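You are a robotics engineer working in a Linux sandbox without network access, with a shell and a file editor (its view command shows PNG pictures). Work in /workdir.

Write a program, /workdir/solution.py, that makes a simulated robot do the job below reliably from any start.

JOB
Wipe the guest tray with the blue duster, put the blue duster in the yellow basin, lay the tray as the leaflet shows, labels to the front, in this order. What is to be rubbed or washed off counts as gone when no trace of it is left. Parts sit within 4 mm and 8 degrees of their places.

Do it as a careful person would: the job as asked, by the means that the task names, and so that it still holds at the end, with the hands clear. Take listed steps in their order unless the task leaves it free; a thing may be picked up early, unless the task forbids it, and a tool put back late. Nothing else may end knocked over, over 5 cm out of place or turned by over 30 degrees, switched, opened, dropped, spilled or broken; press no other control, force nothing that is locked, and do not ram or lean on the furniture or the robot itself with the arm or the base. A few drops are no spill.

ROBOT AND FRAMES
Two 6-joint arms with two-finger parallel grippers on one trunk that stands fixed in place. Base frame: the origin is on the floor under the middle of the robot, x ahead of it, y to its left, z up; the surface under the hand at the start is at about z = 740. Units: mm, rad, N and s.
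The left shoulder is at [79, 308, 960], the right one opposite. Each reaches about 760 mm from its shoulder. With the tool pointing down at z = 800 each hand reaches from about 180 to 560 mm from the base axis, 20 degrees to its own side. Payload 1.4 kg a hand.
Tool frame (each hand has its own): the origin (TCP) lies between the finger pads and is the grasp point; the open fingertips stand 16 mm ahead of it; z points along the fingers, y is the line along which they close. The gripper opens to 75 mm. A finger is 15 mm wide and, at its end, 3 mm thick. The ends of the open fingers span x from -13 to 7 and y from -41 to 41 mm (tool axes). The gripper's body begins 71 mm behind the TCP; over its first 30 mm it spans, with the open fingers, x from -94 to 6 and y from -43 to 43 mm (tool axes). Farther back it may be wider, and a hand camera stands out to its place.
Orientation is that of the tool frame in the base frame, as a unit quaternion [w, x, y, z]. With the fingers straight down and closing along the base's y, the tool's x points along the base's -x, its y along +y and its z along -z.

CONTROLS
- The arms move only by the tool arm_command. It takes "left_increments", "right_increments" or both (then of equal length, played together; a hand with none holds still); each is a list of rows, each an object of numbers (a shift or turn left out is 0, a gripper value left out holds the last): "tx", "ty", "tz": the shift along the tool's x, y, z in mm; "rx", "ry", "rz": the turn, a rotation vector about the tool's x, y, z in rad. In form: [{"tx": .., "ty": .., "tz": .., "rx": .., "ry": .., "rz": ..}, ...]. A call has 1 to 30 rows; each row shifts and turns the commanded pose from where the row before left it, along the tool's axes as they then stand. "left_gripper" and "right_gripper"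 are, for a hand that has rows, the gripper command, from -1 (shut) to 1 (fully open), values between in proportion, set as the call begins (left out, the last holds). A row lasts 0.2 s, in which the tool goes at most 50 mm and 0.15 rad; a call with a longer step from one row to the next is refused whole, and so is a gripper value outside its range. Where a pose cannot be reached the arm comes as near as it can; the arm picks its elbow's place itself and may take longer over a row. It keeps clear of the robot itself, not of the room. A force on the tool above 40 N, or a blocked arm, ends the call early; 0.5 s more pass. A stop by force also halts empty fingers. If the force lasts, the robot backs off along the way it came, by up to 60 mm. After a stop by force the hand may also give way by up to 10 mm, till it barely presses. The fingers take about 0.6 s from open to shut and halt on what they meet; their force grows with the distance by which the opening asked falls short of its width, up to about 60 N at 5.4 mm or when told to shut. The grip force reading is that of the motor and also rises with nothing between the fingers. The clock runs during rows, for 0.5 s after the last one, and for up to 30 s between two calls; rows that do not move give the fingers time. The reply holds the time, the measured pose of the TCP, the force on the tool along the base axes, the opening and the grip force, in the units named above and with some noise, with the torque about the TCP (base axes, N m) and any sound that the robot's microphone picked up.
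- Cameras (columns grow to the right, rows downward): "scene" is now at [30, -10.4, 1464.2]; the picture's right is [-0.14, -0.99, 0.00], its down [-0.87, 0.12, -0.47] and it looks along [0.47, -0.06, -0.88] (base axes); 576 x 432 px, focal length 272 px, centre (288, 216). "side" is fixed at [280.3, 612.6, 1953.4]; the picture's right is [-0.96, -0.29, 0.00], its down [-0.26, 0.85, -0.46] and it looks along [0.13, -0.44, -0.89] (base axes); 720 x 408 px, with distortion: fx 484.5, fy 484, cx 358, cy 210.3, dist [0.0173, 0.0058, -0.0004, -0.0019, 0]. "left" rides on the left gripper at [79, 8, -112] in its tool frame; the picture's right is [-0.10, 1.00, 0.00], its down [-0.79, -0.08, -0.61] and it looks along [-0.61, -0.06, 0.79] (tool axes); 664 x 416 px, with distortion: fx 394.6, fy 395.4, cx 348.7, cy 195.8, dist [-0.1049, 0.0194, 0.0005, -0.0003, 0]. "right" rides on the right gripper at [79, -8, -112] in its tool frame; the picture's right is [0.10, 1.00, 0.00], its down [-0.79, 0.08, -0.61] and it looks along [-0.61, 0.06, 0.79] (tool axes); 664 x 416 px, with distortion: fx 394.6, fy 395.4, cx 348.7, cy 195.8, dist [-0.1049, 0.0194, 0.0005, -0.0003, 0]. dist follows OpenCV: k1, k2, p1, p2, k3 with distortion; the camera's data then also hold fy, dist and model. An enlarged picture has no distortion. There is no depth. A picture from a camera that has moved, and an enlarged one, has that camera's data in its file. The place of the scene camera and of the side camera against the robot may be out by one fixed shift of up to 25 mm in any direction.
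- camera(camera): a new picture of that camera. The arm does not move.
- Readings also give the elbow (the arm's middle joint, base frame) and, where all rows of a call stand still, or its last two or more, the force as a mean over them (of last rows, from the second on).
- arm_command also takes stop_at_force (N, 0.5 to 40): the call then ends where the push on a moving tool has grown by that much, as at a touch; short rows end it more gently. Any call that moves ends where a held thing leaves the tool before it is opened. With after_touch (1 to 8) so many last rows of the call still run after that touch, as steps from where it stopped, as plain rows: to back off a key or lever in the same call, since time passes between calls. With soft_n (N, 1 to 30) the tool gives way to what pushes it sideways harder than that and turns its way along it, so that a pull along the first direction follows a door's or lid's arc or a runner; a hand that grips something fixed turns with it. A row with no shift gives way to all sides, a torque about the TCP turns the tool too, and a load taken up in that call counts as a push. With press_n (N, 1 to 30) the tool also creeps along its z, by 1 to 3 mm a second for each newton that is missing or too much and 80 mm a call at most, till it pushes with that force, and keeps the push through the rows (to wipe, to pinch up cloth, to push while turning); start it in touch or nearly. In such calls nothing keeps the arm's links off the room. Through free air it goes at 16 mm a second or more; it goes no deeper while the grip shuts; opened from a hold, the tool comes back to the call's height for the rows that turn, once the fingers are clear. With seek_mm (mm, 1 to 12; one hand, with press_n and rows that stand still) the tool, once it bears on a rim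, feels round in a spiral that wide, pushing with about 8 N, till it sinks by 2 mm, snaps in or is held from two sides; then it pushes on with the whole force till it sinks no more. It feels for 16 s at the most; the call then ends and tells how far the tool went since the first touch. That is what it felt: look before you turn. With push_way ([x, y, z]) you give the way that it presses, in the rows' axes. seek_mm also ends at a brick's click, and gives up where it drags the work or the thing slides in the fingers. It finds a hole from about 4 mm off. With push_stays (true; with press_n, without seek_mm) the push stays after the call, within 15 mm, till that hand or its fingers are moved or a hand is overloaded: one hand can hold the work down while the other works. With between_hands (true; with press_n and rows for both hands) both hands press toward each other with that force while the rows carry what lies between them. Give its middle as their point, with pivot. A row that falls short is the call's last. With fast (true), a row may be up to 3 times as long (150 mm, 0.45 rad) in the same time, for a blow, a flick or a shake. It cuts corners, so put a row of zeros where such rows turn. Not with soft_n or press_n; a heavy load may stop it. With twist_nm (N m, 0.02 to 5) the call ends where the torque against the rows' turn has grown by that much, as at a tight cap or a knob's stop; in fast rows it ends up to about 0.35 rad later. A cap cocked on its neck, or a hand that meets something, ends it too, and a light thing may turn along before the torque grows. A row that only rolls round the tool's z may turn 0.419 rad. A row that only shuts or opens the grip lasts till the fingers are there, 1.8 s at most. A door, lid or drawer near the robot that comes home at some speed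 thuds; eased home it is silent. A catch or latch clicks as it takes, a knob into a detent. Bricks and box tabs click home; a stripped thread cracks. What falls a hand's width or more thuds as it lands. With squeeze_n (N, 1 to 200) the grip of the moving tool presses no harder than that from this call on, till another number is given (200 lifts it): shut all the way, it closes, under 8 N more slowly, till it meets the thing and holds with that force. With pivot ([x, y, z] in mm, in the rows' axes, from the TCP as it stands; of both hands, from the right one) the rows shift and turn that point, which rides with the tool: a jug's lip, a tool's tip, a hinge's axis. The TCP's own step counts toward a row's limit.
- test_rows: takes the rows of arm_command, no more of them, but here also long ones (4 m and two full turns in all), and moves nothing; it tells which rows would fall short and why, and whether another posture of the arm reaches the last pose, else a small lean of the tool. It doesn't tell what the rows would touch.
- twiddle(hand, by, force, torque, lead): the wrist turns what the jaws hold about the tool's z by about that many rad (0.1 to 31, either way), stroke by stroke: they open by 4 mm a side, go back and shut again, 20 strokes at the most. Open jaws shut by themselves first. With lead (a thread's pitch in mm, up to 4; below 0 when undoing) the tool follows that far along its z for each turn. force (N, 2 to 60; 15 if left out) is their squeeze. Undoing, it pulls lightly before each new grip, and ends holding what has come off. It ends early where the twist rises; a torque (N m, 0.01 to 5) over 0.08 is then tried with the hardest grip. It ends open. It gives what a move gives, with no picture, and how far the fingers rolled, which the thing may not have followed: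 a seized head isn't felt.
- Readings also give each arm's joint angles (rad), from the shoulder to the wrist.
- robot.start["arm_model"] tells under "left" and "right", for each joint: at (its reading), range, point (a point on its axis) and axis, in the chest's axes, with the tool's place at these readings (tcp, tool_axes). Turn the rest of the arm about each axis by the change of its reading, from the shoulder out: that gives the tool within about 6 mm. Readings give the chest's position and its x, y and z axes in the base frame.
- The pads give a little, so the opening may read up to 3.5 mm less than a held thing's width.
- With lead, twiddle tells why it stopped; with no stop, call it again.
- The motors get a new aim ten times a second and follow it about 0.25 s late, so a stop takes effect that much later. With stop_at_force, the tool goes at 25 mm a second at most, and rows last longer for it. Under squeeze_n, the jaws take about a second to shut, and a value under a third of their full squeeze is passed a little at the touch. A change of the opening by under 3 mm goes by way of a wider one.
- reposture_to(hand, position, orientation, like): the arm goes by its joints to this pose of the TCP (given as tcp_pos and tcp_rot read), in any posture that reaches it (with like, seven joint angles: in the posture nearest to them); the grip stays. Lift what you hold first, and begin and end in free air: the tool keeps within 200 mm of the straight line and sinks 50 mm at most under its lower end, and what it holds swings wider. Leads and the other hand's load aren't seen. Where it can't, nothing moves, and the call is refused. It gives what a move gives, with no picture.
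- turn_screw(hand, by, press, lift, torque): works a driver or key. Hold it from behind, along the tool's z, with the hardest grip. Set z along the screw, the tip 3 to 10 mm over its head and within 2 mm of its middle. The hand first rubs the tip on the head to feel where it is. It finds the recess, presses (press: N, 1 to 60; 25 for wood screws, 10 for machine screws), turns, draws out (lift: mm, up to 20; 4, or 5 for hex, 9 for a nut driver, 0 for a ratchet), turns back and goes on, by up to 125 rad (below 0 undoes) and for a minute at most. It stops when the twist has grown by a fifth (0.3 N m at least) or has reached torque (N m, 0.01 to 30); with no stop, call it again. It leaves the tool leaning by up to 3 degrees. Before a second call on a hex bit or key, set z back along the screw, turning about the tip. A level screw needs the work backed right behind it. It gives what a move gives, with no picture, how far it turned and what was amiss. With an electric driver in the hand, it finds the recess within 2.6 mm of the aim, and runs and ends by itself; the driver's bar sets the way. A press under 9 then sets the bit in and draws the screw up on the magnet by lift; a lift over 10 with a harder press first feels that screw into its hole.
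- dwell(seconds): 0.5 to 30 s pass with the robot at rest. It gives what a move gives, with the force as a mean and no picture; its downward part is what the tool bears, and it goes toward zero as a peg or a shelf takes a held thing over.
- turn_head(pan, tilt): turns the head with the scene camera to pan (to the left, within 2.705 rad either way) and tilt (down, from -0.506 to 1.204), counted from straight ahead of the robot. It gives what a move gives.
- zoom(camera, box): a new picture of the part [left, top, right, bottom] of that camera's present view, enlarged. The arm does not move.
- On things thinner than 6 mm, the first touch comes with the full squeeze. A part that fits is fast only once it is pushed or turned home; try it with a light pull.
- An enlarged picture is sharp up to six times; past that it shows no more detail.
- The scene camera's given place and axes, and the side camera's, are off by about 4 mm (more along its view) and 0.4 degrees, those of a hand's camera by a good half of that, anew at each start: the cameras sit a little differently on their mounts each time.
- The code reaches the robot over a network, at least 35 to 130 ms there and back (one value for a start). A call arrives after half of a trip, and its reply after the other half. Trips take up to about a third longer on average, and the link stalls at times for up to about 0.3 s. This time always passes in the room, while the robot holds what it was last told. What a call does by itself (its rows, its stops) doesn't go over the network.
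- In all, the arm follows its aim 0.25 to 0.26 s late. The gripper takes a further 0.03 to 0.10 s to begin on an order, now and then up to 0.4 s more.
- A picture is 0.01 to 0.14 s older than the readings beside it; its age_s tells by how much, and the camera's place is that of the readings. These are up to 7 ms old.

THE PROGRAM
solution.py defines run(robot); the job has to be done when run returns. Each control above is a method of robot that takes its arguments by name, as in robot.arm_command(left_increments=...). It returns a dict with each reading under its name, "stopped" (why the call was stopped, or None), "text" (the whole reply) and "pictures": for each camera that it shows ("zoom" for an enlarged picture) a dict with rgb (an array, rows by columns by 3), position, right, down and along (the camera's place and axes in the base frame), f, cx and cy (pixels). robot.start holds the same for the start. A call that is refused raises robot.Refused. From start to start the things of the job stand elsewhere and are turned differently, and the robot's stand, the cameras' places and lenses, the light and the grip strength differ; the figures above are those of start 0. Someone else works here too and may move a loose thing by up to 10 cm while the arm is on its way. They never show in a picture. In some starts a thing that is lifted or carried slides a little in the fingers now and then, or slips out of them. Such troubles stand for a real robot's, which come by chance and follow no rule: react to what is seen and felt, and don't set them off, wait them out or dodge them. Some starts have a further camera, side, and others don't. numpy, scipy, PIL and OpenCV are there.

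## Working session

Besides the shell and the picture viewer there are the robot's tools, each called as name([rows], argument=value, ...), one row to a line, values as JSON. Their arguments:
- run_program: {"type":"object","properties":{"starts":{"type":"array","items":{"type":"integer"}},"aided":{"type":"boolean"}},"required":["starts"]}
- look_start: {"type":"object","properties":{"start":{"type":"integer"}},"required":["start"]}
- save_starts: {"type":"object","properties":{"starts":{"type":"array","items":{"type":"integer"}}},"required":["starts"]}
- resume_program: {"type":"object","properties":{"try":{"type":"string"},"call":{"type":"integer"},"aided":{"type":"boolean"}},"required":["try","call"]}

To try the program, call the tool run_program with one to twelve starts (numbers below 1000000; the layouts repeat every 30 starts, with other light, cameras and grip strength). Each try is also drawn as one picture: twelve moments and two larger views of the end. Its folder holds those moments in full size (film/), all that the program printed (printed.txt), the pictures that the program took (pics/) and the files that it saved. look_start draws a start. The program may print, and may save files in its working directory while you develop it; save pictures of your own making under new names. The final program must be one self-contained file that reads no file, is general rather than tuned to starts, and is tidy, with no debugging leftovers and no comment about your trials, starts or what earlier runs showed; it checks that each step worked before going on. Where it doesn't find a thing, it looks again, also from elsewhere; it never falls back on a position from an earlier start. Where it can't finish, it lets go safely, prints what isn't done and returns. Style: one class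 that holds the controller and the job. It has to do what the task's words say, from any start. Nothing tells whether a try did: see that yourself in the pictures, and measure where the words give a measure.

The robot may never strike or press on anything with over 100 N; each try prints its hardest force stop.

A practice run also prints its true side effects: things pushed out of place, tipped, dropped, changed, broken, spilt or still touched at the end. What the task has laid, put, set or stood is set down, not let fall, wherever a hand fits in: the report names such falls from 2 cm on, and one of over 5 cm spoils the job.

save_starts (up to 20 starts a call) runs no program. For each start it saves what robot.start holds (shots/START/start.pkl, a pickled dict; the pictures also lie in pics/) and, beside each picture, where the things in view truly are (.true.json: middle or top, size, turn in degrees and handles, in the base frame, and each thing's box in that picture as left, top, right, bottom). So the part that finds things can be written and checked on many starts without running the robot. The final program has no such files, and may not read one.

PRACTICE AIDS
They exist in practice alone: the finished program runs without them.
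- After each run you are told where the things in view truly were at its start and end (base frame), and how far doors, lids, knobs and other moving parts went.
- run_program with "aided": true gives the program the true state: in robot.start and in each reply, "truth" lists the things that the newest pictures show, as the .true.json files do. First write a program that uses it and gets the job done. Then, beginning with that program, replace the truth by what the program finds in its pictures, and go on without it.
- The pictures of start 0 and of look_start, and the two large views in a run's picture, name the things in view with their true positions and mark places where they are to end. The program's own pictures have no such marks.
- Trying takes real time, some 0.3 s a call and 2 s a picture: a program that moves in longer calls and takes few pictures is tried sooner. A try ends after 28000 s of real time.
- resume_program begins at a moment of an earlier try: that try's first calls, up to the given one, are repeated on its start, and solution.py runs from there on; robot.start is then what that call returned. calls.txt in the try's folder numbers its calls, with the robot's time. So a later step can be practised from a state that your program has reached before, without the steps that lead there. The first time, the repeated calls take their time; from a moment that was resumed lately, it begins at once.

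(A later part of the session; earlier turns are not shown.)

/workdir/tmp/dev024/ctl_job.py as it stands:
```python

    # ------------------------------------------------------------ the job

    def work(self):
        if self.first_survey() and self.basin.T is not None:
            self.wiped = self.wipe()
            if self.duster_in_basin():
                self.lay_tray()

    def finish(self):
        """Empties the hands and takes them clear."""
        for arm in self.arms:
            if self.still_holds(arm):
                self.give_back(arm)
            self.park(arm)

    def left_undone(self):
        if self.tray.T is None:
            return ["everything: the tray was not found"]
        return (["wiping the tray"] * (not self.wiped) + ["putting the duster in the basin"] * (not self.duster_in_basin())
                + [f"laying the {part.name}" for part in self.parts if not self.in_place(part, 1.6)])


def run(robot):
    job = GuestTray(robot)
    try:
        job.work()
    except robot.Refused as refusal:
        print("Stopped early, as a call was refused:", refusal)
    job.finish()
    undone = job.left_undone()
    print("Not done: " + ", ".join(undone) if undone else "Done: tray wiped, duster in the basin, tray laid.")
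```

```bash
cd /workdir && cat dev/ctl.py dev/ctl_job.py
```

```text
# ---------------------------------------------------------------- the controller

ROW_KEYS = ("tx", "ty", "tz", "rx", "ry", "rz")
TRAY_DOUBT = 0.3


def tolerances(sideways, height, lean, turn):
    """Weights under which a miss by one of these amounts counts as one."""
    return np.diag(1 / np.array([sideways, sideways, height, lean, lean, turn]))


class GuestTray:
    """Controls the two arms and the cameras, and does the job with them."""

    def __init__(self, robot):
        self.robot = robot
        self.arms = [make_arm(name, robot.start) for name in SIDES]
        self.things = make_things()
        self.tray, self.leaflet, self.basin, self.duster = (self.things[row[0]] for row in FIXTURES)
        self.parts = [self.things[row[0]] for row in LAYOUT]
        self.head = self.region = self.wiped = None
        self.disturbed = False

    def standing(self, *without):
        """The things whose places are known and that no hand holds."""
        without = [id(thing) for thing in (*without, *(arm.held for arm in self.arms))]
        return [thing for thing in self.things.values() if thing.T is not None and id(thing) not in without]

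    def obstacles(self, *without):
        return self.standing(*without) + [PLATE]

    # ------------------------------------------------------------ moving

    def note(self, reply):
        for arm in self.arms:
            note_joints(arm, read_joints(reply, arm.name))
            arm.gap = reply[arm.name + "_finger_gap"]
        return reply

    def send(self, arm, poses, opening=None, **options):
        """Commands a run of poses, one row each, and tells whether the arm was let finish it."""
        rows = []
        for T in poses:
            for step in tool_line(arm.command, T, 48.0, 0.145):
                rows.append(dict(zip(ROW_KEYS, row_between(arm.command, step).tolist())))
                arm.command = step
        if opening is not None:
            arm.opening = float(np.clip(opening, 0, FULL_OPENING))
            options[arm.name + "_gripper"] = 2 * arm.opening / FULL_OPENING - 1
        for first in range(0, len(rows), 30):
            options[arm.name + "_increments"] = rows[first:first + 30]
            reply = self.note(self.robot.arm_command(**options))
            if reply["stopped"] or "out of reach" in reply["text"]:
                break
        else:
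            if np.linalg.norm(arm.command[:3, 3] - tool_pose(arm.side, arm.q)[:3, 3]) < 35:
                return True
        arm.command, arm.in_step = tool_pose(arm.side, arm.q + arm.sag), False
        return False

    def get_in_step(self, arm):
        """Makes the commanded pose known again, and bends the elbow if it has come too straight."""
        q = arm.q + SAG + max(JOINT_LOW[2] - arm.q[2], 0) * np.array([0, -0.9, 1.5, -0.6, 0, 0])
        T = tool_pose(arm.side, q)
        x, y, z, w = Rotation.from_matrix(T[:3, :3]).as_quat().tolist()
        try:
            self.note(self.robot.reposture_to(hand=arm.name, position=T[:3, 3].tolist(), orientation=[w, x, y, z],
                                              like=robot_joints(arm.side, q).tolist()))
            arm.command, arm.in_step, arm.sag = T, True, SAG.copy()
        except self.robot.Refused:
            arm.command = tool_pose(arm.side, arm.q + SAG)

    def follow(self, arm, legs, speed=180.0, free=True, **options):
        """Moves along paths of readings, one after another. In free air it has to arrive, and learns the sag."""
        steps = [arm.q[None]]
        for leg in legs:
            if len(leg) and np.abs(leg - steps[-1][-1]).max() > 0.0015:
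                steps.append(paced(arm.side, np.vstack([steps[-1][-1], leg]), speed))
        aims, way = aims_for(arm, np.vstack(steps[1:] or steps))
        finished = self.send(arm, tool_pose(arm.side, aims), **options)
        ends = tool_pose(arm.side, np.array([steps[-1][-1], arm.q]))[:, :3, 3]
        if free and np.linalg.norm(ends[0] - ends[1]) > 13:
            return False
        if finished and free and arm.in_step:
            arm.sag += 0.25 * np.abs(way) * np.clip(aims[-1] - way * FRICTION - arm.sag - arm.q, -0.012, 0.012)
        return finished

    def line(self, arm, T, speed=90.0, **options):
        """Moves the tool straight towards a pose, as far as the arm reaches."""
        return self.follow(arm, [reachable_part(arm, tool_line(true_tool(arm), T, 8.0, 0.05))], speed, **options)

    def lower(self, arm, T, speed=90.0, **options):
        """Moves the tool to above a pose, at about its present height, and then straight down to it."""
        q = readings_for(arm, T, JOINT_LOW[2] - 0.03)
        return self.follow(arm, [ascent(arm, q, underside(arm, arm.q) - 12)[::-1]], speed, **options)

    def rise(self, arm, level=CLEAR_HEIGHT):
        """Lifts the hand and its load straight up, above a level."""
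        if underside(arm, arm.q) < level - 3:
            self.follow(arm, [ascent(arm, arm.q, level)], 110.0, free=False)
        if not arm.in_step:
            self.get_in_step(arm)

    def travel(self, arm, goal, **options):
        """Takes the arm, over all things, to these readings; the other arm makes way first."""
        if goal is None or not np.isfinite(goal).all():
            return False
        for other in self.arms:
            if other is not arm:
                self.park(other)
        if not arm.in_step:
            self.rise(arm)
        out = self.parking_way(arm)[::-1] if arm.parked else arm.q[None]
        arm.parked = False
        up, over, down = route(arm, out[-1], goal, self.obstacles())
        legs = [np.vstack([out, up]), over, down]
        return self.follow(arm, [np.vstack(legs[:2]), down] if len(out) > 1 else legs, **options)

    @staticmethod
    def parking_way(arm):
        """Out of the head's view, with the arm drawn in while it passes the side."""
        return np.array([TUCKED - [0.6, 0, 0, 0, 0, 0], TUCKED, PARKED]) * [arm.side, 1, 1, 1, 1, 1]

    def park(self, arm):
        """Takes an empty hand aside. What the other arm does may change the command that it holds there."""
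        for _ in range(3):
            if not arm.parked and not arm.held:
                if not arm.in_step:
                    self.rise(arm)
                way = self.parking_way(arm)
                up, over, down = route(arm, arm.q, way[0], self.obstacles())
                arm.parked = self.follow(arm, [up, np.vstack([over, down, way])], 210.0)
                arm.in_step = False

    def settle(self, arm, goal, point, weights, tries=4):
        """Moves the fewest joints till the weighted miss, at a point of the tool, is below one."""
        for attempt in range(tries):
            tool = true_tool(arm)
            at = apply(tool, point)
            miss = weights @ np.r_[apply(goal, point) - at, between(tool, goal)[3:]]
            if np.linalg.norm(miss) < 1:
                return attempt
            step = least_joints(weights @ joint_rates(arm.side, arm.q, at), miss)
            step *= 0.12 / max(np.abs(step).max(), 0.12)
            if not self.follow(arm, [np.clip(arm.q + step, JOINT_LOW, JOINT_HIGH)[None]], 60.0):
                break
        return tries

    def set_fingers(self, arm, opening, **options):
        self.send(arm, [arm.command] * 2, opening, **options)

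    # ------------------------------------------------------------ seeing

    def overview(self, points=None):
        """An enlarged picture from the head, put together from tiles, of these points or the table."""
        size, tile = np.array(self.head.rgb.shape[1::-1]), np.array([144, 108])
        low, high = np.array([0, 45]), np.array([size[0], 369])
        if points is not None:
            pixels = np.clip(project(self.head, points)[0], 0, size)
            low, high = pixels.min(0), pixels.max(0)
        counts = np.maximum(np.ceil((high - low) / tile), 1).astype(int)
        corner = np.clip((low + high - counts * tile) // 2, 0, size - counts * tile).astype(int)
        boxes = [[np.r_[corner + tile * (i, j), corner + tile * (i + 1, j + 1)].tolist() for i in range(counts[0])]
                 for j in range(counts[1])]
        tiles = [[self.robot.zoom(camera="scene", box=each)["pictures"]["zoom"] for each in row] for row in boxes]
        rgb = np.vstack([np.hstack([picture["rgb"] for picture in row]) for row in tiles])
        return make_view({**tiles[0][0], "rgb": rgb}, self.head.T)

    def look(self, arm, sought=None):
        """A picture from the hand. It is placed by the things in it, and corrects their poses in turn.

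        Its clarity tells, by name, how well each thing in view showed. If one is plainly not there,
        the table counts as disturbed until the next survey.
        """
        rows, columns = self.robot.start["pictures"][arm.name]["rgb"].shape[:2]
        view = make_view(self.robot.zoom(camera=arm.name, box=[0, 0, columns, rows])["pictures"]["zoom"], None)
        view.blinds.append(Record(T=true_tool(arm), shape=hand_shape(arm.gap)))
        view.screens, view.clarity = self.standing() + view.blinds, {}
        if arm.held is not None:
            view.screens.append(Record(T=true_tool(arm) @ arm.grip, shape=arm.held.shape))
        landmarks = self.standing(self.duster, self.leaflet)
        view.agreement = locate_camera(arm, view, landmarks)
        for thing, own in zip(landmarks, view.agreement.each):
            outlook = view.T[:3, 3] - middle_of(thing)
            if own.count > 20 and (thing is sought or outlook[2] > 0.3 * np.linalg.norm(outlook)):
                view.clarity[thing.name] = self.update(view, thing, own, thing is sought)
                if view.clarity[thing.name] < 0.25 and own.count > 45 and arm.calibrated and thing.alarms < 2:
                    thing.alarms += 1
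                    self.disturbed = True
        return view

    def update(self, view, thing, own, sought):
        """Takes over a thing's own fit, or a wider one if that is better; tells how clearly the thing showed."""
        shape, placed = thing.shape, view.agreement.placed
        clear = own.support > 0.55 * shape.crisp
        if thing is not self.tray and clear and placed:
            self.correct(thing, own.T @ inv(thing.T), max(own.doubt, 0.6))
        plain = own.count > 45 and not any(arm.held for arm in self.arms)
        weak = not clear and (sought or plain) or sought and own.support < 0.85 and shape.radius > 90
        if thing is not self.tray and weak and (placed or view.agreement.count < 2 * own.count):
            wider = refit(view, thing, view.screens, 7.0)
            if (wider.count > 0.7 * own.count and wider.support > 0.75 * shape.crisp
                    and outweighs(wider, own, shape, 0.03)):
                self.correct(thing, wider.motion, 2.5)
                own = wider
        return own.support / shape.crisp

    def calibrate(self, arm):
        """Looks at the tray with the wrist turned in several ways, to learn the arm's errors."""
        places = apply(self.tray.T, [[x, y, 0] for x in (-130, 0, 130) for y in (-80, 0, 80)])
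        place = min(places, key=lambda place: abs(radius_from(arm, place) - 340) - place[0] / 4)
        for _ in range(0 if arm.calibrated else 2):
            good = 0
            for tilt, spin in ((0.0, 1.2), (0.45, 0.0), (0.0, -1.2)):
                swing = np.arctan2(place[1] - 300 * arm.side, place[0] - 60)
                tool = pose(rz(swing) @ ry(np.pi - tilt) @ rz(spin), place)
                self.travel(arm, viewpoint(arm, place, self.obstacles(), tool))
                good += self.look(arm).agreement.support > 0.48
            if good == 3:
                break
            self.survey()
        arm.calibrated = True

    def riders(self, thing):
        """The parts that sit in their places in a thing."""
        return [part for part in self.parts if part.holder is thing and part.T is not None and thing.T is not None
                and not any(part is arm.held for arm in self.arms)
                and np.linalg.norm(part.T[:3, 3] - home_pose(part)[:3, 3]) < 15]

    def correct(self, thing, motion, doubt):
        """Moves what is known of a thing's pose, and that of all that sits in it."""
        for rider in self.riders(thing):
            self.correct(rider, motion, max(rider.doubt, doubt))
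        thing.T, thing.doubt = squared(motion @ thing.T), TRAY_DOUBT if thing is self.tray else doubt

    def unsettle(self, thing, doubt=2.0):
        """Notes that a thing, and all that sits in it, may have been moved a little."""
        if thing is not self.tray and thing.T is not None:
            self.correct(thing, np.eye(4), max(thing.doubt, doubt))

    def read(self, view, thing, screens):
        read_label(view, thing, screens, thing.shape is BOTTLE and self.in_place(thing, 4.0) and label_known(thing))

    def sight(self, arm, thing, doubt=3.0):
        """Looks at a standing thing from the hand; if it is in view but does not show, forgets its pose."""
        self.unsettle(thing, doubt)
        view = self.look(arm, thing)
        clarity = duster_share(view, thing) if thing is self.duster else view.clarity.get(thing.name)
        if clarity is not None and clarity < 0.5:
            thing.missed_at.append(middle_of(thing))
            forget(thing)
        elif clarity is not None:
            self.read(view, thing, view.screens)
        return thing.T is not None

    def visit(self, thing, **options):
        """Takes the nearer hand to where it sees a thing, and looks at it."""
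        arm = nearest(self.arms, middle_of(thing))
        self.calibrate(arm)
        return (thing.T is not None and self.travel(arm, viewpoint(arm, middle_of(thing), self.obstacles(), **options))
                and self.sight(arm, thing))

    def first_survey(self):
        """Turns the head to the table, corrects its camera by the tray, and finds everything."""
        for arm in self.arms:
            self.park(arm)
        for pan in (0.1 + 0.4 * self.robot.start["head pan, tilt"][0], 0.0, 0.35, -0.3):
            self.robot.turn_head(pan=pan, tilt=1.05)
            picture = self.robot.camera(camera="scene")["pictures"]["scene"]
            self.head = make_view(picture, given_pose(picture))
            view = self.overview()
            find_tray(view, colour_maps(view), self.tray)
            if self.tray.T is not None:
                self.head.T, self.tray.doubt = view.T, TRAY_DOUBT
                find_leaflet(view, self.leaflet)
                self.survey(view)
                outlines = [apply(thing.T, thing.shape.skin[:, :3]) for thing in self.standing(self.leaflet)]
                self.region = ConvexHull(np.vstack(outlines)[:, :2]).equations
                self.search()
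                return True
        return False

    def survey(self, view=None):
        """Checks from the head that everything is where it is thought to be, and finds what is not."""
        if view is None:
            for arm in self.arms:
                self.park(arm)
            view = self.overview()
        for arm in (arm for arm in self.arms if arm.held):
            view.blinds += [Record(T=np.eye(4), shape=arm_shape(arm.side, true_joints(arm))),
                            Record(T=true_tool(arm), shape=hand_shape(arm.gap)),
                            Record(T=true_tool(arm) @ arm.grip, shape=arm.held.shape)]
        self.disturbed = False
        for thing in self.standing(self.duster):
            self.check(view, thing)
        for part in self.missing(self.parts):
            if part.tries and part.holder.T is not None:
                self.confirm(view, part, home_pose(part))
        self.find_missing(view, SEARCH_AREA)
        for part in self.parts:
            if part.tries and part.T is not None and upright(part.T) and self.missing([part.holder]):
                below = flat(*part.T[:2, 3], support_level(middle_of(part), self.standing()), heading(part.T))
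                if self.confirm(view, part.holder, below @ inv(flat(*part.spot, 0))):
                    part.T = shifted(below, part.holder.shape.floor * UP)
        if not any(arm.held is self.duster for arm in self.arms):
            self.duster.T = find_duster(view, self.standing())
        return view

    def confirm(self, view, thing, T):
        """Gives a missing thing the pose at which it is suspected, if the picture bears that out."""
        result = fit_level(view, Record(shape=thing.shape, T=T), self.standing() + view.blinds, 2.0)
        if result.count > 25 and result.support > 0.75 * thing.shape.crisp:
            thing.T, thing.doubt = result.motion @ T, 2.5
        return thing.T is not None

    def check(self, view, thing):
        """Compares a thing's pose with the head's picture, which is less exact than one from a hand."""
        screens = self.standing() + view.blinds
        result = refit(view, thing, screens, 0.7 if thing is self.tray else 2.5)
        if result.count < 25:
            return
        if result.support > (0.85 if thing is self.tray else 0.55) * thing.shape.crisp:
            self.read(Record(**{**vars(view), "T": inv(result.motion) @ view.T}), thing, screens)
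            change = between(thing.T, result.motion @ thing.T)
            moved = np.linalg.norm(change[:3]) + abs(change[5]) * thing.shape.radius / 2
            if moved > (1.2 if thing is self.tray else 4.0):
                self.correct(thing, result.motion, 2.5)
            elif moved > 2.0:
                self.unsettle(thing)
        elif thing is self.tray:
            self.follow_tray(view, result)
        elif thing.shape is LEAFLET:
            find_leaflet(view, thing)
        else:
            forget(thing)

    def follow_tray(self, view, unmoved):
        """Finds the tray anew, and takes that over if it shows better there than in the fit where it was."""
        trial = Record(shape=TRAY, T=None)
        find_tray(Record(**vars(view)), colour_maps(view), trial)
        result = trial.T is not None and fit_level(view, trial, self.standing(self.tray) + view.blinds, 1.5)
        if result and outweighs(result, unmoved, TRAY, 0.08):
            T = result.motion @ trial.T
            turn = wrap(heading(T) - heading(self.tray.T), np.pi)
            self.correct(self.tray, flat(*T[:3, 3], heading(self.tray.T) + turn) @ inv(self.tray.T), 2.5)

    def missing(self, things):
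        return [thing for thing in things if thing.T is None and not any(thing is arm.held for arm in self.arms)]

    def find_missing(self, view, area):
        maps = self.missing([self.basin] + self.parts) and colour_maps(view, self.standing() + view.blinds)
        for group, tumbled in (([self.basin], False), (self.parts, False), (self.parts, True)):
            sought = self.missing(group)
            if sought:
                find(view, maps, sought, self.standing(self.duster), tumbled, area)
            for thing in (thing for thing in sought if thing.T is not None):
                read_label(view, thing, self.standing() + view.blinds)

    def search(self):
        """Looks from the hands for what the head has not found: where it was, in the shadows, elsewhere."""
        sought = [thing for thing in self.missing([self.basin] + self.parts) if thing.searches < 3]
        for thing in sought:
            thing.searches += 1
            if thing.last is not None:
                thing.T = thing.last
                self.visit(thing, outlooks=(250 * UP,))
        places = places_within(self.region, 110, 25) + 8 * UP
        places = places[(clearance(places[:, None], 0.0, self.obstacles()) > 5)
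                        & (np.minimum(*(radius_from(arm, places) for arm in self.arms)) < 760)]
        hidden_by_parts, hidden_by_leaflet = (
            ~unobstructed(self.head.T[:3, 3], places, np.zeros(len(places)), screens)
            for screens in (self.standing(self.leaflet), self.standing(*self.parts)))
        unseen = 0.03 + hidden_by_parts + 0.1 * hidden_by_leaflet
        near = np.linalg.norm(places[:, None] - places, axis=-1) < 150
        for _ in range(12):
            if not self.missing(sought):
                break
            k = np.argmax(near @ unseen)
            arm = nearest(self.arms, places[k])
            self.calibrate(arm)
            if self.travel(arm, viewpoint(arm, places[k], self.obstacles())):
                view = self.look(arm)
                self.find_missing(view, places[k, :2, None] + [-220, 220])
                unseen[near[k] & in_frame(view, project(view, places)[0], 30)
                       & unobstructed(view.T[:3, 3], places, np.zeros(len(places)), view.screens)] = 0
            unseen[near[k]] *= 0.3

    # ------------------------------------------------------------ the job

    def work(self):
        """Does those steps of the job, in their order, that have not been done yet."""
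        if (self.region is not None or self.first_survey()) and self.basin.T is not None:
            if self.wiped is None:
                self.wiped = self.wipe()
            if self.duster_in_basin() or self.stow_duster():
                self.lay_tray()

    def clear_hands(self):
        """Sets down what the hands hold, and takes them aside."""
        for arm in self.arms:
            if self.still_holds(arm):
                self.give_back(arm)
        for arm in self.arms:
            self.park(arm)

    def attempt(self, step):
        """Tells whether a step ran to its end. After one that broke off, arms and table are checked anew."""
        try:
            step()
        except Exception as trouble:
            print(f"The step '{step.__name__}' broke off: {trouble!r}")
            for arm in self.arms:
                arm.command, arm.in_step = tool_pose(arm.side, arm.q + arm.sag), False
            self.disturbed = True
            return False
        return True

    def left_undone(self):
        if self.tray.T is None:
            return ["everything, as the tray was not found"]
        steps = [("wiping the tray", self.wiped), ("putting the duster in the basin", self.duster_in_basin())]
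        steps += [(f"laying the {part.name}", self.in_place(part, 1.6)) for part in self.parts]
        return [step for step, done in steps if not done]

    def run(self):
        for _ in range(4):
            ended = self.attempt(self.work)
            self.attempt(self.clear_hands)
            if ended:
                break
        undone = self.left_undone()
        print("Not done: " + ", ".join(undone) if undone else "Done: tray wiped, duster in the basin, tray laid.")


def run(robot):
    GuestTray(robot).run()
```

```bash
cd /workdir && cat dev/ctl_lay.py
```

```text
    # ------------------------------------------------------------ taking and putting

    def in_hand(self, arm):
        """The grasp that the arm has, in the form of grasps to choose from."""
        return Record(tools=true_tool(arm)[None], grips=arm.grip[None], widths=np.array([arm.gap]),
                      openings=np.array([arm.gap]), costs=np.zeros(1), leeway=1.0)

    def still_holds(self, arm):
        """Whether the fingers still rest on the thing; if not, its place is no longer known."""
        if arm.held and arm.gap < 0.8 * arm.width:
            self.note(self.robot.dwell(seconds=1.5))
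            if arm.gap < max(0.2 * arm.width, 1.6):
                forget(arm.held)
                arm.held.last, arm.held = None, None
            arm.width = arm.gap
        return arm.held is not None

    def approach(self, thing, move):
        """Brings the open hand over a thing, looking twice; returns how far that is from its planned pose."""
        arm, planned, turn = move.arm, thing.T, label_turns(thing)[0]
        self.calibrate(arm)
        top = top_of(thing.shape, planned)
        for near in (False, True):
            if thing.T is None:
                return None
            tool, before = thing.T @ inv(planned) @ move.tool, thing.T
            if near:
                q = readings_for(arm, tool)
                arrived = joint_room(q) > -0.02 and self.travel(
                    arm, ascent(arm, q, underside(arm, q) + top + 22 - tool[2, 3])[-1], opening=move.opening)
            else:
                arrived = self.travel(arm, viewpoint(arm, middle_of(thing), self.obstacles(), tool))
            if (not arrived or not self.sight(arm, thing, 1.5 if near else 3.0) or self.disturbed
                    or thing.holder and move.kind != "borrow" and self.laid(thing)
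                    or np.linalg.norm(thing.T[:3, 3] - before[:3, 3]) > (12 if near else 7)
                    or abs(wrap(label_turns(thing)[0] - turn)) > 0.3):
                return None
        return thing.T @ inv(planned)

    def take(self, thing, move):
        """Closes the hand on a thing, and tells whether it has it."""
        arm, correction = move.arm, self.approach(thing, move)
        if correction is None:
            return False
        tool, width = correction @ move.tool, 10.0 if thing is self.duster else move.width
        if thing is self.duster:
            self.line(arm, shifted(tool, -4 * UP), 60.0, free=False)
        elif self.lower(arm, tool, 70.0):
            self.settle(arm, tool, PAD, tolerances(2.2, 2.2, 0.05, 0.05), 3)
        if thing is self.duster or np.linalg.norm(apply(true_tool(arm), PAD) - apply(tool, PAD)) < 6:
            self.set_fingers(arm, 0.0, squeeze_n=thing.shape.squeeze)
            if 0.6 * width - 1 < arm.gap < width + 8:
                miss = inv(true_tool(arm)) @ tool
                arm.held, arm.width, arm.source, arm.known_grip = thing, arm.gap, thing.T, None
                arm.grip = pose(ry(rotvec(miss[:3, :3])[1]), miss[:3, 3] * [1, 0, 1]) @ move.grip
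                return True
            self.set_fingers(arm, arm.gap + 10)
        self.rise(arm)
        self.disturbed = True
        return False

    def fit_grip(self, arm, view):
        """Finds in the hand's picture how the thing sits between the fingers, and whether it has slid there."""
        tool, shape = true_tool(arm), arm.held.shape
        T = tool @ (arm.grip if arm.known_grip is None else arm.known_grip)
        axes = np.kron(np.eye(2), tool[:3, :3])
        near, wide = (fit(view, [Record(shape=shape, T=T)], view.screens[:-1], apply(tool, PAD), axes @ prior @ axes.T)
                      for prior in (spread(1.2, 1.2, 1.0, 0.012, 0.02, 0.02), spread(6, 1.5, 7, 0.02, 0.16, 0.03)))
        pads = apply(tool, PAD + np.outer([-0.5, 0.5], [0, arm.gap, 0]))
        slid = (wide.support > 0.65 * shape.crisp and wide.count > 0.75 * near.count
                and outweighs(wide, near, shape, 0.08)
                and clearance(pads, 0.0, [Record(shape=shape, T=wide.motion @ T)]) < 5)
        arm.held.T = (wide if slid else near).motion @ T
        arm.grip = inv(tool) @ arm.held.T
        if slid or arm.known_grip is None:
            arm.known_grip = arm.grip

    def inspect(self, arm, move):
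        """Looks at the held thing and at its place; false if either is not as the move was planned for."""
        thing = arm.held
        holder = thing.holder if move.kind == "lay" and thing.holder is not self.tray else None
        if holder:
            self.unsettle(base_of(thing), 1.5)
        view = self.look(arm, holder)
        if thing is self.duster:
            return not self.disturbed
        self.fit_grip(arm, view)
        change = between(move.target @ inv(move.grip), self.aim(thing, move) @ inv(arm.grip))
        return not self.disturbed and np.linalg.norm(change[:3]) < 12 and np.linalg.norm(change[3:]) < 0.2

    @staticmethod
    def aim(thing, move):
        """The move's target, after what has since been seen of the thing's holder and label."""
        if move.kind != "lay":
            return move.target
        home, turns = home_pose(thing), label_turns(thing)
        return home @ pose(rz(turns[0] if len(turns) == 1 else heading(inv(home) @ move.target)))

    def height(self, arm, move):
        """How far the held thing is above its seat."""
        return (true_tool(arm) @ arm.grip - self.aim(arm.held, move))[2, 3]

    def enter(self, arm, move, poses):
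        """Leads the held thing into its close-fitting place along these poses, which count from its seat."""
        def tools():
            return self.aim(arm.held, move) @ poses @ inv(arm.grip)

        self.lower(arm, tools()[0])
        if not self.inspect(arm, move):
            return False
        self.settle(arm, tools()[0], arm.grip[:3, 3], tolerances(1.5, 1.5, 0.04, 0.025), 3)
        path = np.vstack([tool_line(a, b, 4.0, 0.04) for a, b in zip(tools(), tools()[1:])])
        self.follow(arm, [reachable_part(arm, path)], 30.0, free=False)
        return True

    def insert(self, arm, move):
        """Takes the held thing past the rim of its place, by another corner each time that it catches."""
        depth = arm.held.holder.shape.height - arm.held.holder.shape.floor
        options = entries(arm, self.aim(arm.held, move), depth, self.obstacles())
        for poses in (options * 2)[:4]:
            if not self.enter(arm, move, poses) or not self.still_holds(arm):
                return False
            if self.height(arm, move) < max(depth - 8, 7):
                return True
            self.line(arm, shifted(true_tool(arm), (depth + 10 - self.height(arm, move)) * UP), free=False)
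        return False

    def line_up(self, arm, move):
        """Holds the thing just above its seat, where nothing drags on it, and brings it to its place.

        If it fits closely in a holder that has slid on the tray, it draws that back. A cover is
        only held still, as its glass would lean rather than slide.
        """
        thing, lead = arm.held, arm.held.shape.lead
        any_turn = thing.shape.turns == ROUND and thing.label is None
        weights = tolerances(1.2, 2.0, 0.03, 0.1 if any_turn else 1 / thing.shape.radius)
        if not lead:
            self.lower(arm, shifted(self.aim(thing, move), move.drop * UP) @ inv(arm.grip), 70.0)
        for step in range(5):
            if not self.still_holds(arm) or not self.inspect(arm, move):
                return False
            if thing.shape is COVER:
                break
            target = self.aim(thing, move)
            astray = (due_pose(thing) - target)[:3, 3] * [1, 1, 0]
            draws = lead and np.linalg.norm(astray) > 1.7 and step < 4
            aside = astray + unit(astray) * lead.play if draws else astray / 2
            tool = shifted(target, aside + move.drop * UP) @ inv(arm.grip)
            if self.settle(arm, tool, arm.grip[:3, 3], weights, 3) == 0 or step > 0 and not draws:
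                break
        return self.height(arm, move) < move.drop + 4.5 and (true_tool(arm) @ arm.grip)[2, 2] > 0.994

    def put(self, move):
        """Carries the held thing to the move's target and sets it down; false if that did not come about."""
        arm, thing = move.arm, move.arm.held
        miss = between(true_tool(arm) @ arm.grip, move.target)
        if move.kind == "lay" and np.linalg.norm(miss[:3]) < 9 and np.linalg.norm(miss[3:]) < 0.3:
            self.line(arm, shifted(true_tool(arm), (move.drop + miss[2]) * UP), 70.0, free=False)
            done = self.line_up(arm, move)
        else:
            q = readings_for(arm, move.target @ inv(arm.grip))
            level = underside(arm, q) + hover_height(move.target, thing.shape, self.obstacles())
            done = (joint_room(q) > -0.03 and self.travel(arm, ascent(arm, q, level)[-1])
                    and self.still_holds(arm) and self.inspect(arm, move))
            if done and move.kind == "lay":
                done = (not thing.shape.lead or self.insert(arm, move)) and self.line_up(arm, move)
            elif done:
                height = 3.0 if thing is self.duster else -1.0
                self.lower(arm, shifted(move.target, height * UP) @ inv(arm.grip), 55.0, free=False)
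        if self.still_holds(arm) and done:
            self.let_go(arm, self.aim(thing, move), move.release)
        return done

    def let_go(self, arm, T, opening):
        """Opens the hand, lifts it off the thing that now stands at about T, and looks whether it does."""
        thing = arm.held
        miss = between(T, true_tool(arm) @ arm.grip) * [1, 1, 0, 0, 0, 1]
        self.set_fingers(arm, opening)
        if arm.width + 4 < arm.gap < arm.opening - 5:
            self.set_fingers(arm, arm.gap - 3)
        arm.held = None
        loosen_label(thing)
        self.correct(thing, twist(miss * (np.linalg.norm(miss) < 8), T[:3, 3]) @ T @ inv(thing.T), 2.0)
        if thing.holder:
            self.unsettle(base_of(thing))
        self.rise(arm, underside(arm, arm.q) + top_of(thing.shape, T) + 28 - true_tool(arm)[2, 3])
        self.sight(arm, thing, 2.0)

    def give_back(self, arm):
        """Lowers the held thing where it was taken from until it touches, and lets go."""
        for _ in range(3):
            q = readings_for(arm, arm.source @ inv(arm.grip), JOINT_LOW[2])
            level = underside(arm, q) + hover_height(arm.source, arm.held.shape, self.obstacles())
            if self.travel(arm, ascent(arm, q, level)[-1]):
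                break
        if self.still_holds(arm):
            self.lower(arm, shifted(arm.source, 30 * UP) @ inv(arm.grip), free=False)
            self.lower(arm, shifted(arm.source, -UP) @ inv(arm.grip), 30.0, free=False, stop_at_force=6)
            self.let_go(arm, arm.source, arm.gap + 14)

    def hook(self, thing, move):
        """Reaches behind or into a thing, with the shut fingers or with what they hold, and drags it nearer."""
        arm, planned = move.arm, thing.T
        fingers, press = ({}, 0.0) if arm.held else ({"opening": 0.0}, 12.0)
        self.calibrate(arm)
        above = ascent(arm, readings_for(arm, move.tool), top_of(thing.shape, planned) + 20)[-1]
        if (self.travel(arm, above, **fingers) and self.sight(arm, thing) and not self.disturbed
                and np.linalg.norm((thing.T - planned)[:3, 3]) < 8):
            start = shifted(move.tool, (thing.T - planned)[:3, 3])
            self.lower(arm, start, 60.0, free=False)
            for way in (0.1 * move.way, move.way):
                self.line(arm, shifted(start, way - press * UP), 45.0, free=False)
            self.disturbed = True
        self.rise(arm)

    def fetch(self, thing):
        """Drags a thing that is beyond the fingers' reach nearer with a long part, which is then laid again."""
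        arm = nearest(self.arms, middle_of(thing))
        helpers = [part for part in self.standing(thing) if part.holder and part.shape.height > 70
                   and part.shape is not GLASS and radius_from(arm, middle_of(thing)) > 660]
        for helper in sorted(helpers, key=lambda part: radius_from(arm, middle_of(part)) - part.shape.radius * 8):
            borrow = plan_borrow(arm, thing, helper, self.obstacles(thing, helper))
            if borrow:
                if self.take(helper, borrow):
                    load = Record(shape=helper.shape, grip=arm.grip, width=arm.gap)
                    if thing.T is not None and (move := plan_hook(arm, thing, self.obstacles(thing), load)):
                        self.hook(thing, move)
                    self.deliver(arm, Record(kind="lay"))
                return True
        return False

    def nudge(self, thing, move):
        """Slides a thing that the hand has closed on, with all that sits in it, to the move's target."""
        arm, start = move.arm, true_tool(move.arm)
        goal = shifted(move.target @ inv(thing.T) @ start, UP)
        self.line(arm, shifted(start, 0.15 * (goal - start)[:3, 3] + 2 * UP), 30.0, free=False)
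        self.line(arm, goal, 50.0, free=False)
        self.settle(arm, goal, arm.grip[:3, 3], tolerances(1.2, 3.0, 0.05, 1 / thing.shape.radius), 3)
        self.let_go(arm, move.target, move.release)

    # ------------------------------------------------------------ laying the tray

    def in_place(self, thing, slack=1.0):
        """Whether a part sits in its holder, and on the tray, as the leaflet shows, for all that is known."""
        if thing.T is None or thing.holder.T is None or not upright(thing.T):
            return False
        miss = inv(home_pose(thing)) @ thing.T
        off_centre = np.linalg.norm(miss[:2, 3]) - (1 if thing.shape.lead else 0)
        astray = 0.0 if thing.shape is COVER else np.linalg.norm((thing.T - due_pose(thing))[:2, 3])
        turns = label_turns(thing)
        turn = 0.0 if len(turns) == ROUND else np.abs(wrap(turns - heading(miss))).min()
        return (max(off_centre, astray) < 2.7 * slack and abs(miss[2, 3]) < 3
                and turn < (0.03 if thing.shape.radius > 90 else 0.075) * slack)

    def ready(self, thing):
        """Whether the holder of a part is there to take it."""
        return thing.holder is self.tray or self.ready(thing.holder) and self.in_place(thing.holder, 6.0)

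    def targets(self, thing):
        """The poses in which a thing would sit as the leaflet shows."""
        return (home_pose(thing) if self.ready(thing) else due_pose(thing)) @ pose(rz(label_turns(thing)))

    def deliver(self, arm, move):
        """Lays what the arm holds in its place, or else sets it down where it can be taken anew."""
        thing = arm.held
        for attempt in range(6):
            if not self.still_holds(arm):
                return
            if self.disturbed:
                self.rise(arm)
                self.survey()
            picks, targets, obstacles, plan = self.in_hand(arm), self.targets(thing), self.obstacles(), None
            if move.kind == "lay" and attempt < 3 and self.ready(thing):
                plan = plan_lay([(arm, picks)], thing.shape, targets, obstacles)
            elif move.kind != "lay" and attempt == 0:
                plan = best_place(arm, thing.shape, picks, move.target[None], obstacles, False)
            if not plan or attempt > 0:
                rival = plan.cost if plan else np.inf
                plan = plan_aside(self.arms, arm, picks, thing, targets, obstacles, self.region, rival) or plan
            if not plan or self.put(plan):
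                break
        if self.still_holds(arm):
            self.give_back(arm)

    def shift(self, thing, ready):
        """Makes the next move with a part, towards its place or else aside; false if none can be planned."""
        targets, obstacles, move = self.targets(thing), self.obstacles(thing), None
        if self.in_place(thing, 10.0) and (self.riders(thing) or thing.holder is self.tray):
            move = plan_nudge(self.arms, thing, targets, obstacles)
        if not move and not (self.in_place(thing, 10.0) and self.riders(thing)):
            move = plan_move(self.arms, thing, targets, obstacles, self.region, ready)
        if move and move.kind == "hook":
            self.hook(thing, move)
        elif move and self.take(thing, move):
            if move.kind == "nudge":
                self.nudge(thing, move)
            else:
                self.deliver(move.arm, move)
        return move is not None

    def lay(self, thing):
        """One step towards having a part in its place: finding it, reading it, making room, or moving it."""
        thing.tries += 1
        if self.disturbed or thing.T is None:
            self.survey()
            self.search()
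        for _ in range(2):
            if thing.T is not None and not label_known(thing):
                self.visit(thing, outlooks=label_outlooks(thing))
        if thing.T is None or not self.ready(thing) or self.in_place(thing, self.slack(thing)):
            return
        settle_label(thing)
        home = Record(shape=thing.shape, T=home_pose(thing))
        loose = [part for part in self.standing(thing) if part.holder and not self.in_place(part, 6.0)]
        intruders = [part for part in loose if overlap(home, part)]
        if not self.in_place(thing, 10.0):
            intruders += self.riders(thing)
        if thing.tries % 3 == 0 and self.fetch(thing) or not intruders and self.shift(thing, True):
            return
        if not any(self.shift(part, False) for part in intruders or self.hindrances(thing, loose)):
            if not self.fetch(thing):
                self.visit(thing)
                thing.tries += 2

    def hindrances(self, thing, loose):
        """Those loose parts, next to a thing or to its place, without which it could be moved."""
        ends = np.array([middle_of(thing), home_pose(thing)[:3, 3]])
        near = sorted(loose, key=lambda part: np.linalg.norm(ends - middle_of(part), axis=1).min() - part.shape.radius)
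        for group in [[part] for part in near[:3]] + [near[:4]]:
            if plan_move(self.arms, thing, self.targets(thing), self.obstacles(thing, *group), self.region):
                return group
        return []

    def slack(self, thing):
        """How much a part may be out: least if others are yet to go into it, and more after each try."""
        return (0.75 if thing.holder is self.tray and not self.riders(thing) else 1.0) + min(thing.tries, 8) / 20

    def laid(self, thing):
        """Whether a part needs no more work; a glass under its cover moves only with its coaster."""
        return (self.in_place(thing, self.slack(thing)) and (label_known(thing) or thing.tries > 4)
                or thing.shape is GLASS and bool(self.riders(thing)))

    def waiting(self, count):
        """Those of the first parts that can be worked on now; one that has failed often goes last."""
        parts = [part for part in self.parts[:count]
                 if part.tries < 8 + count // 2 and self.ready(part) and not self.laid(part)]
        return sorted(parts, key=lambda part: part.tries // 4)

    def check_labels(self):
        """Looks from the front at those bottles in the stand whose turn the head has not made out."""
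        for part in self.parts:
            if part.shape is BOTTLE and self.in_place(part, 4.0) and label_guess(part)[1] > 0.055:
                self.visit(part, outlooks=(190 * UP - 190 * self.tray.T[:3, 1],))

    def lay_tray(self):
        """Lays the parts step by step, and checks all from the head after each step."""
        for count in LAYOUT_STEPS:
            while self.waiting(count):
                while parts := self.waiting(count):
                    self.lay(parts[0])
                self.survey()
                self.search()
                self.check_labels()
```

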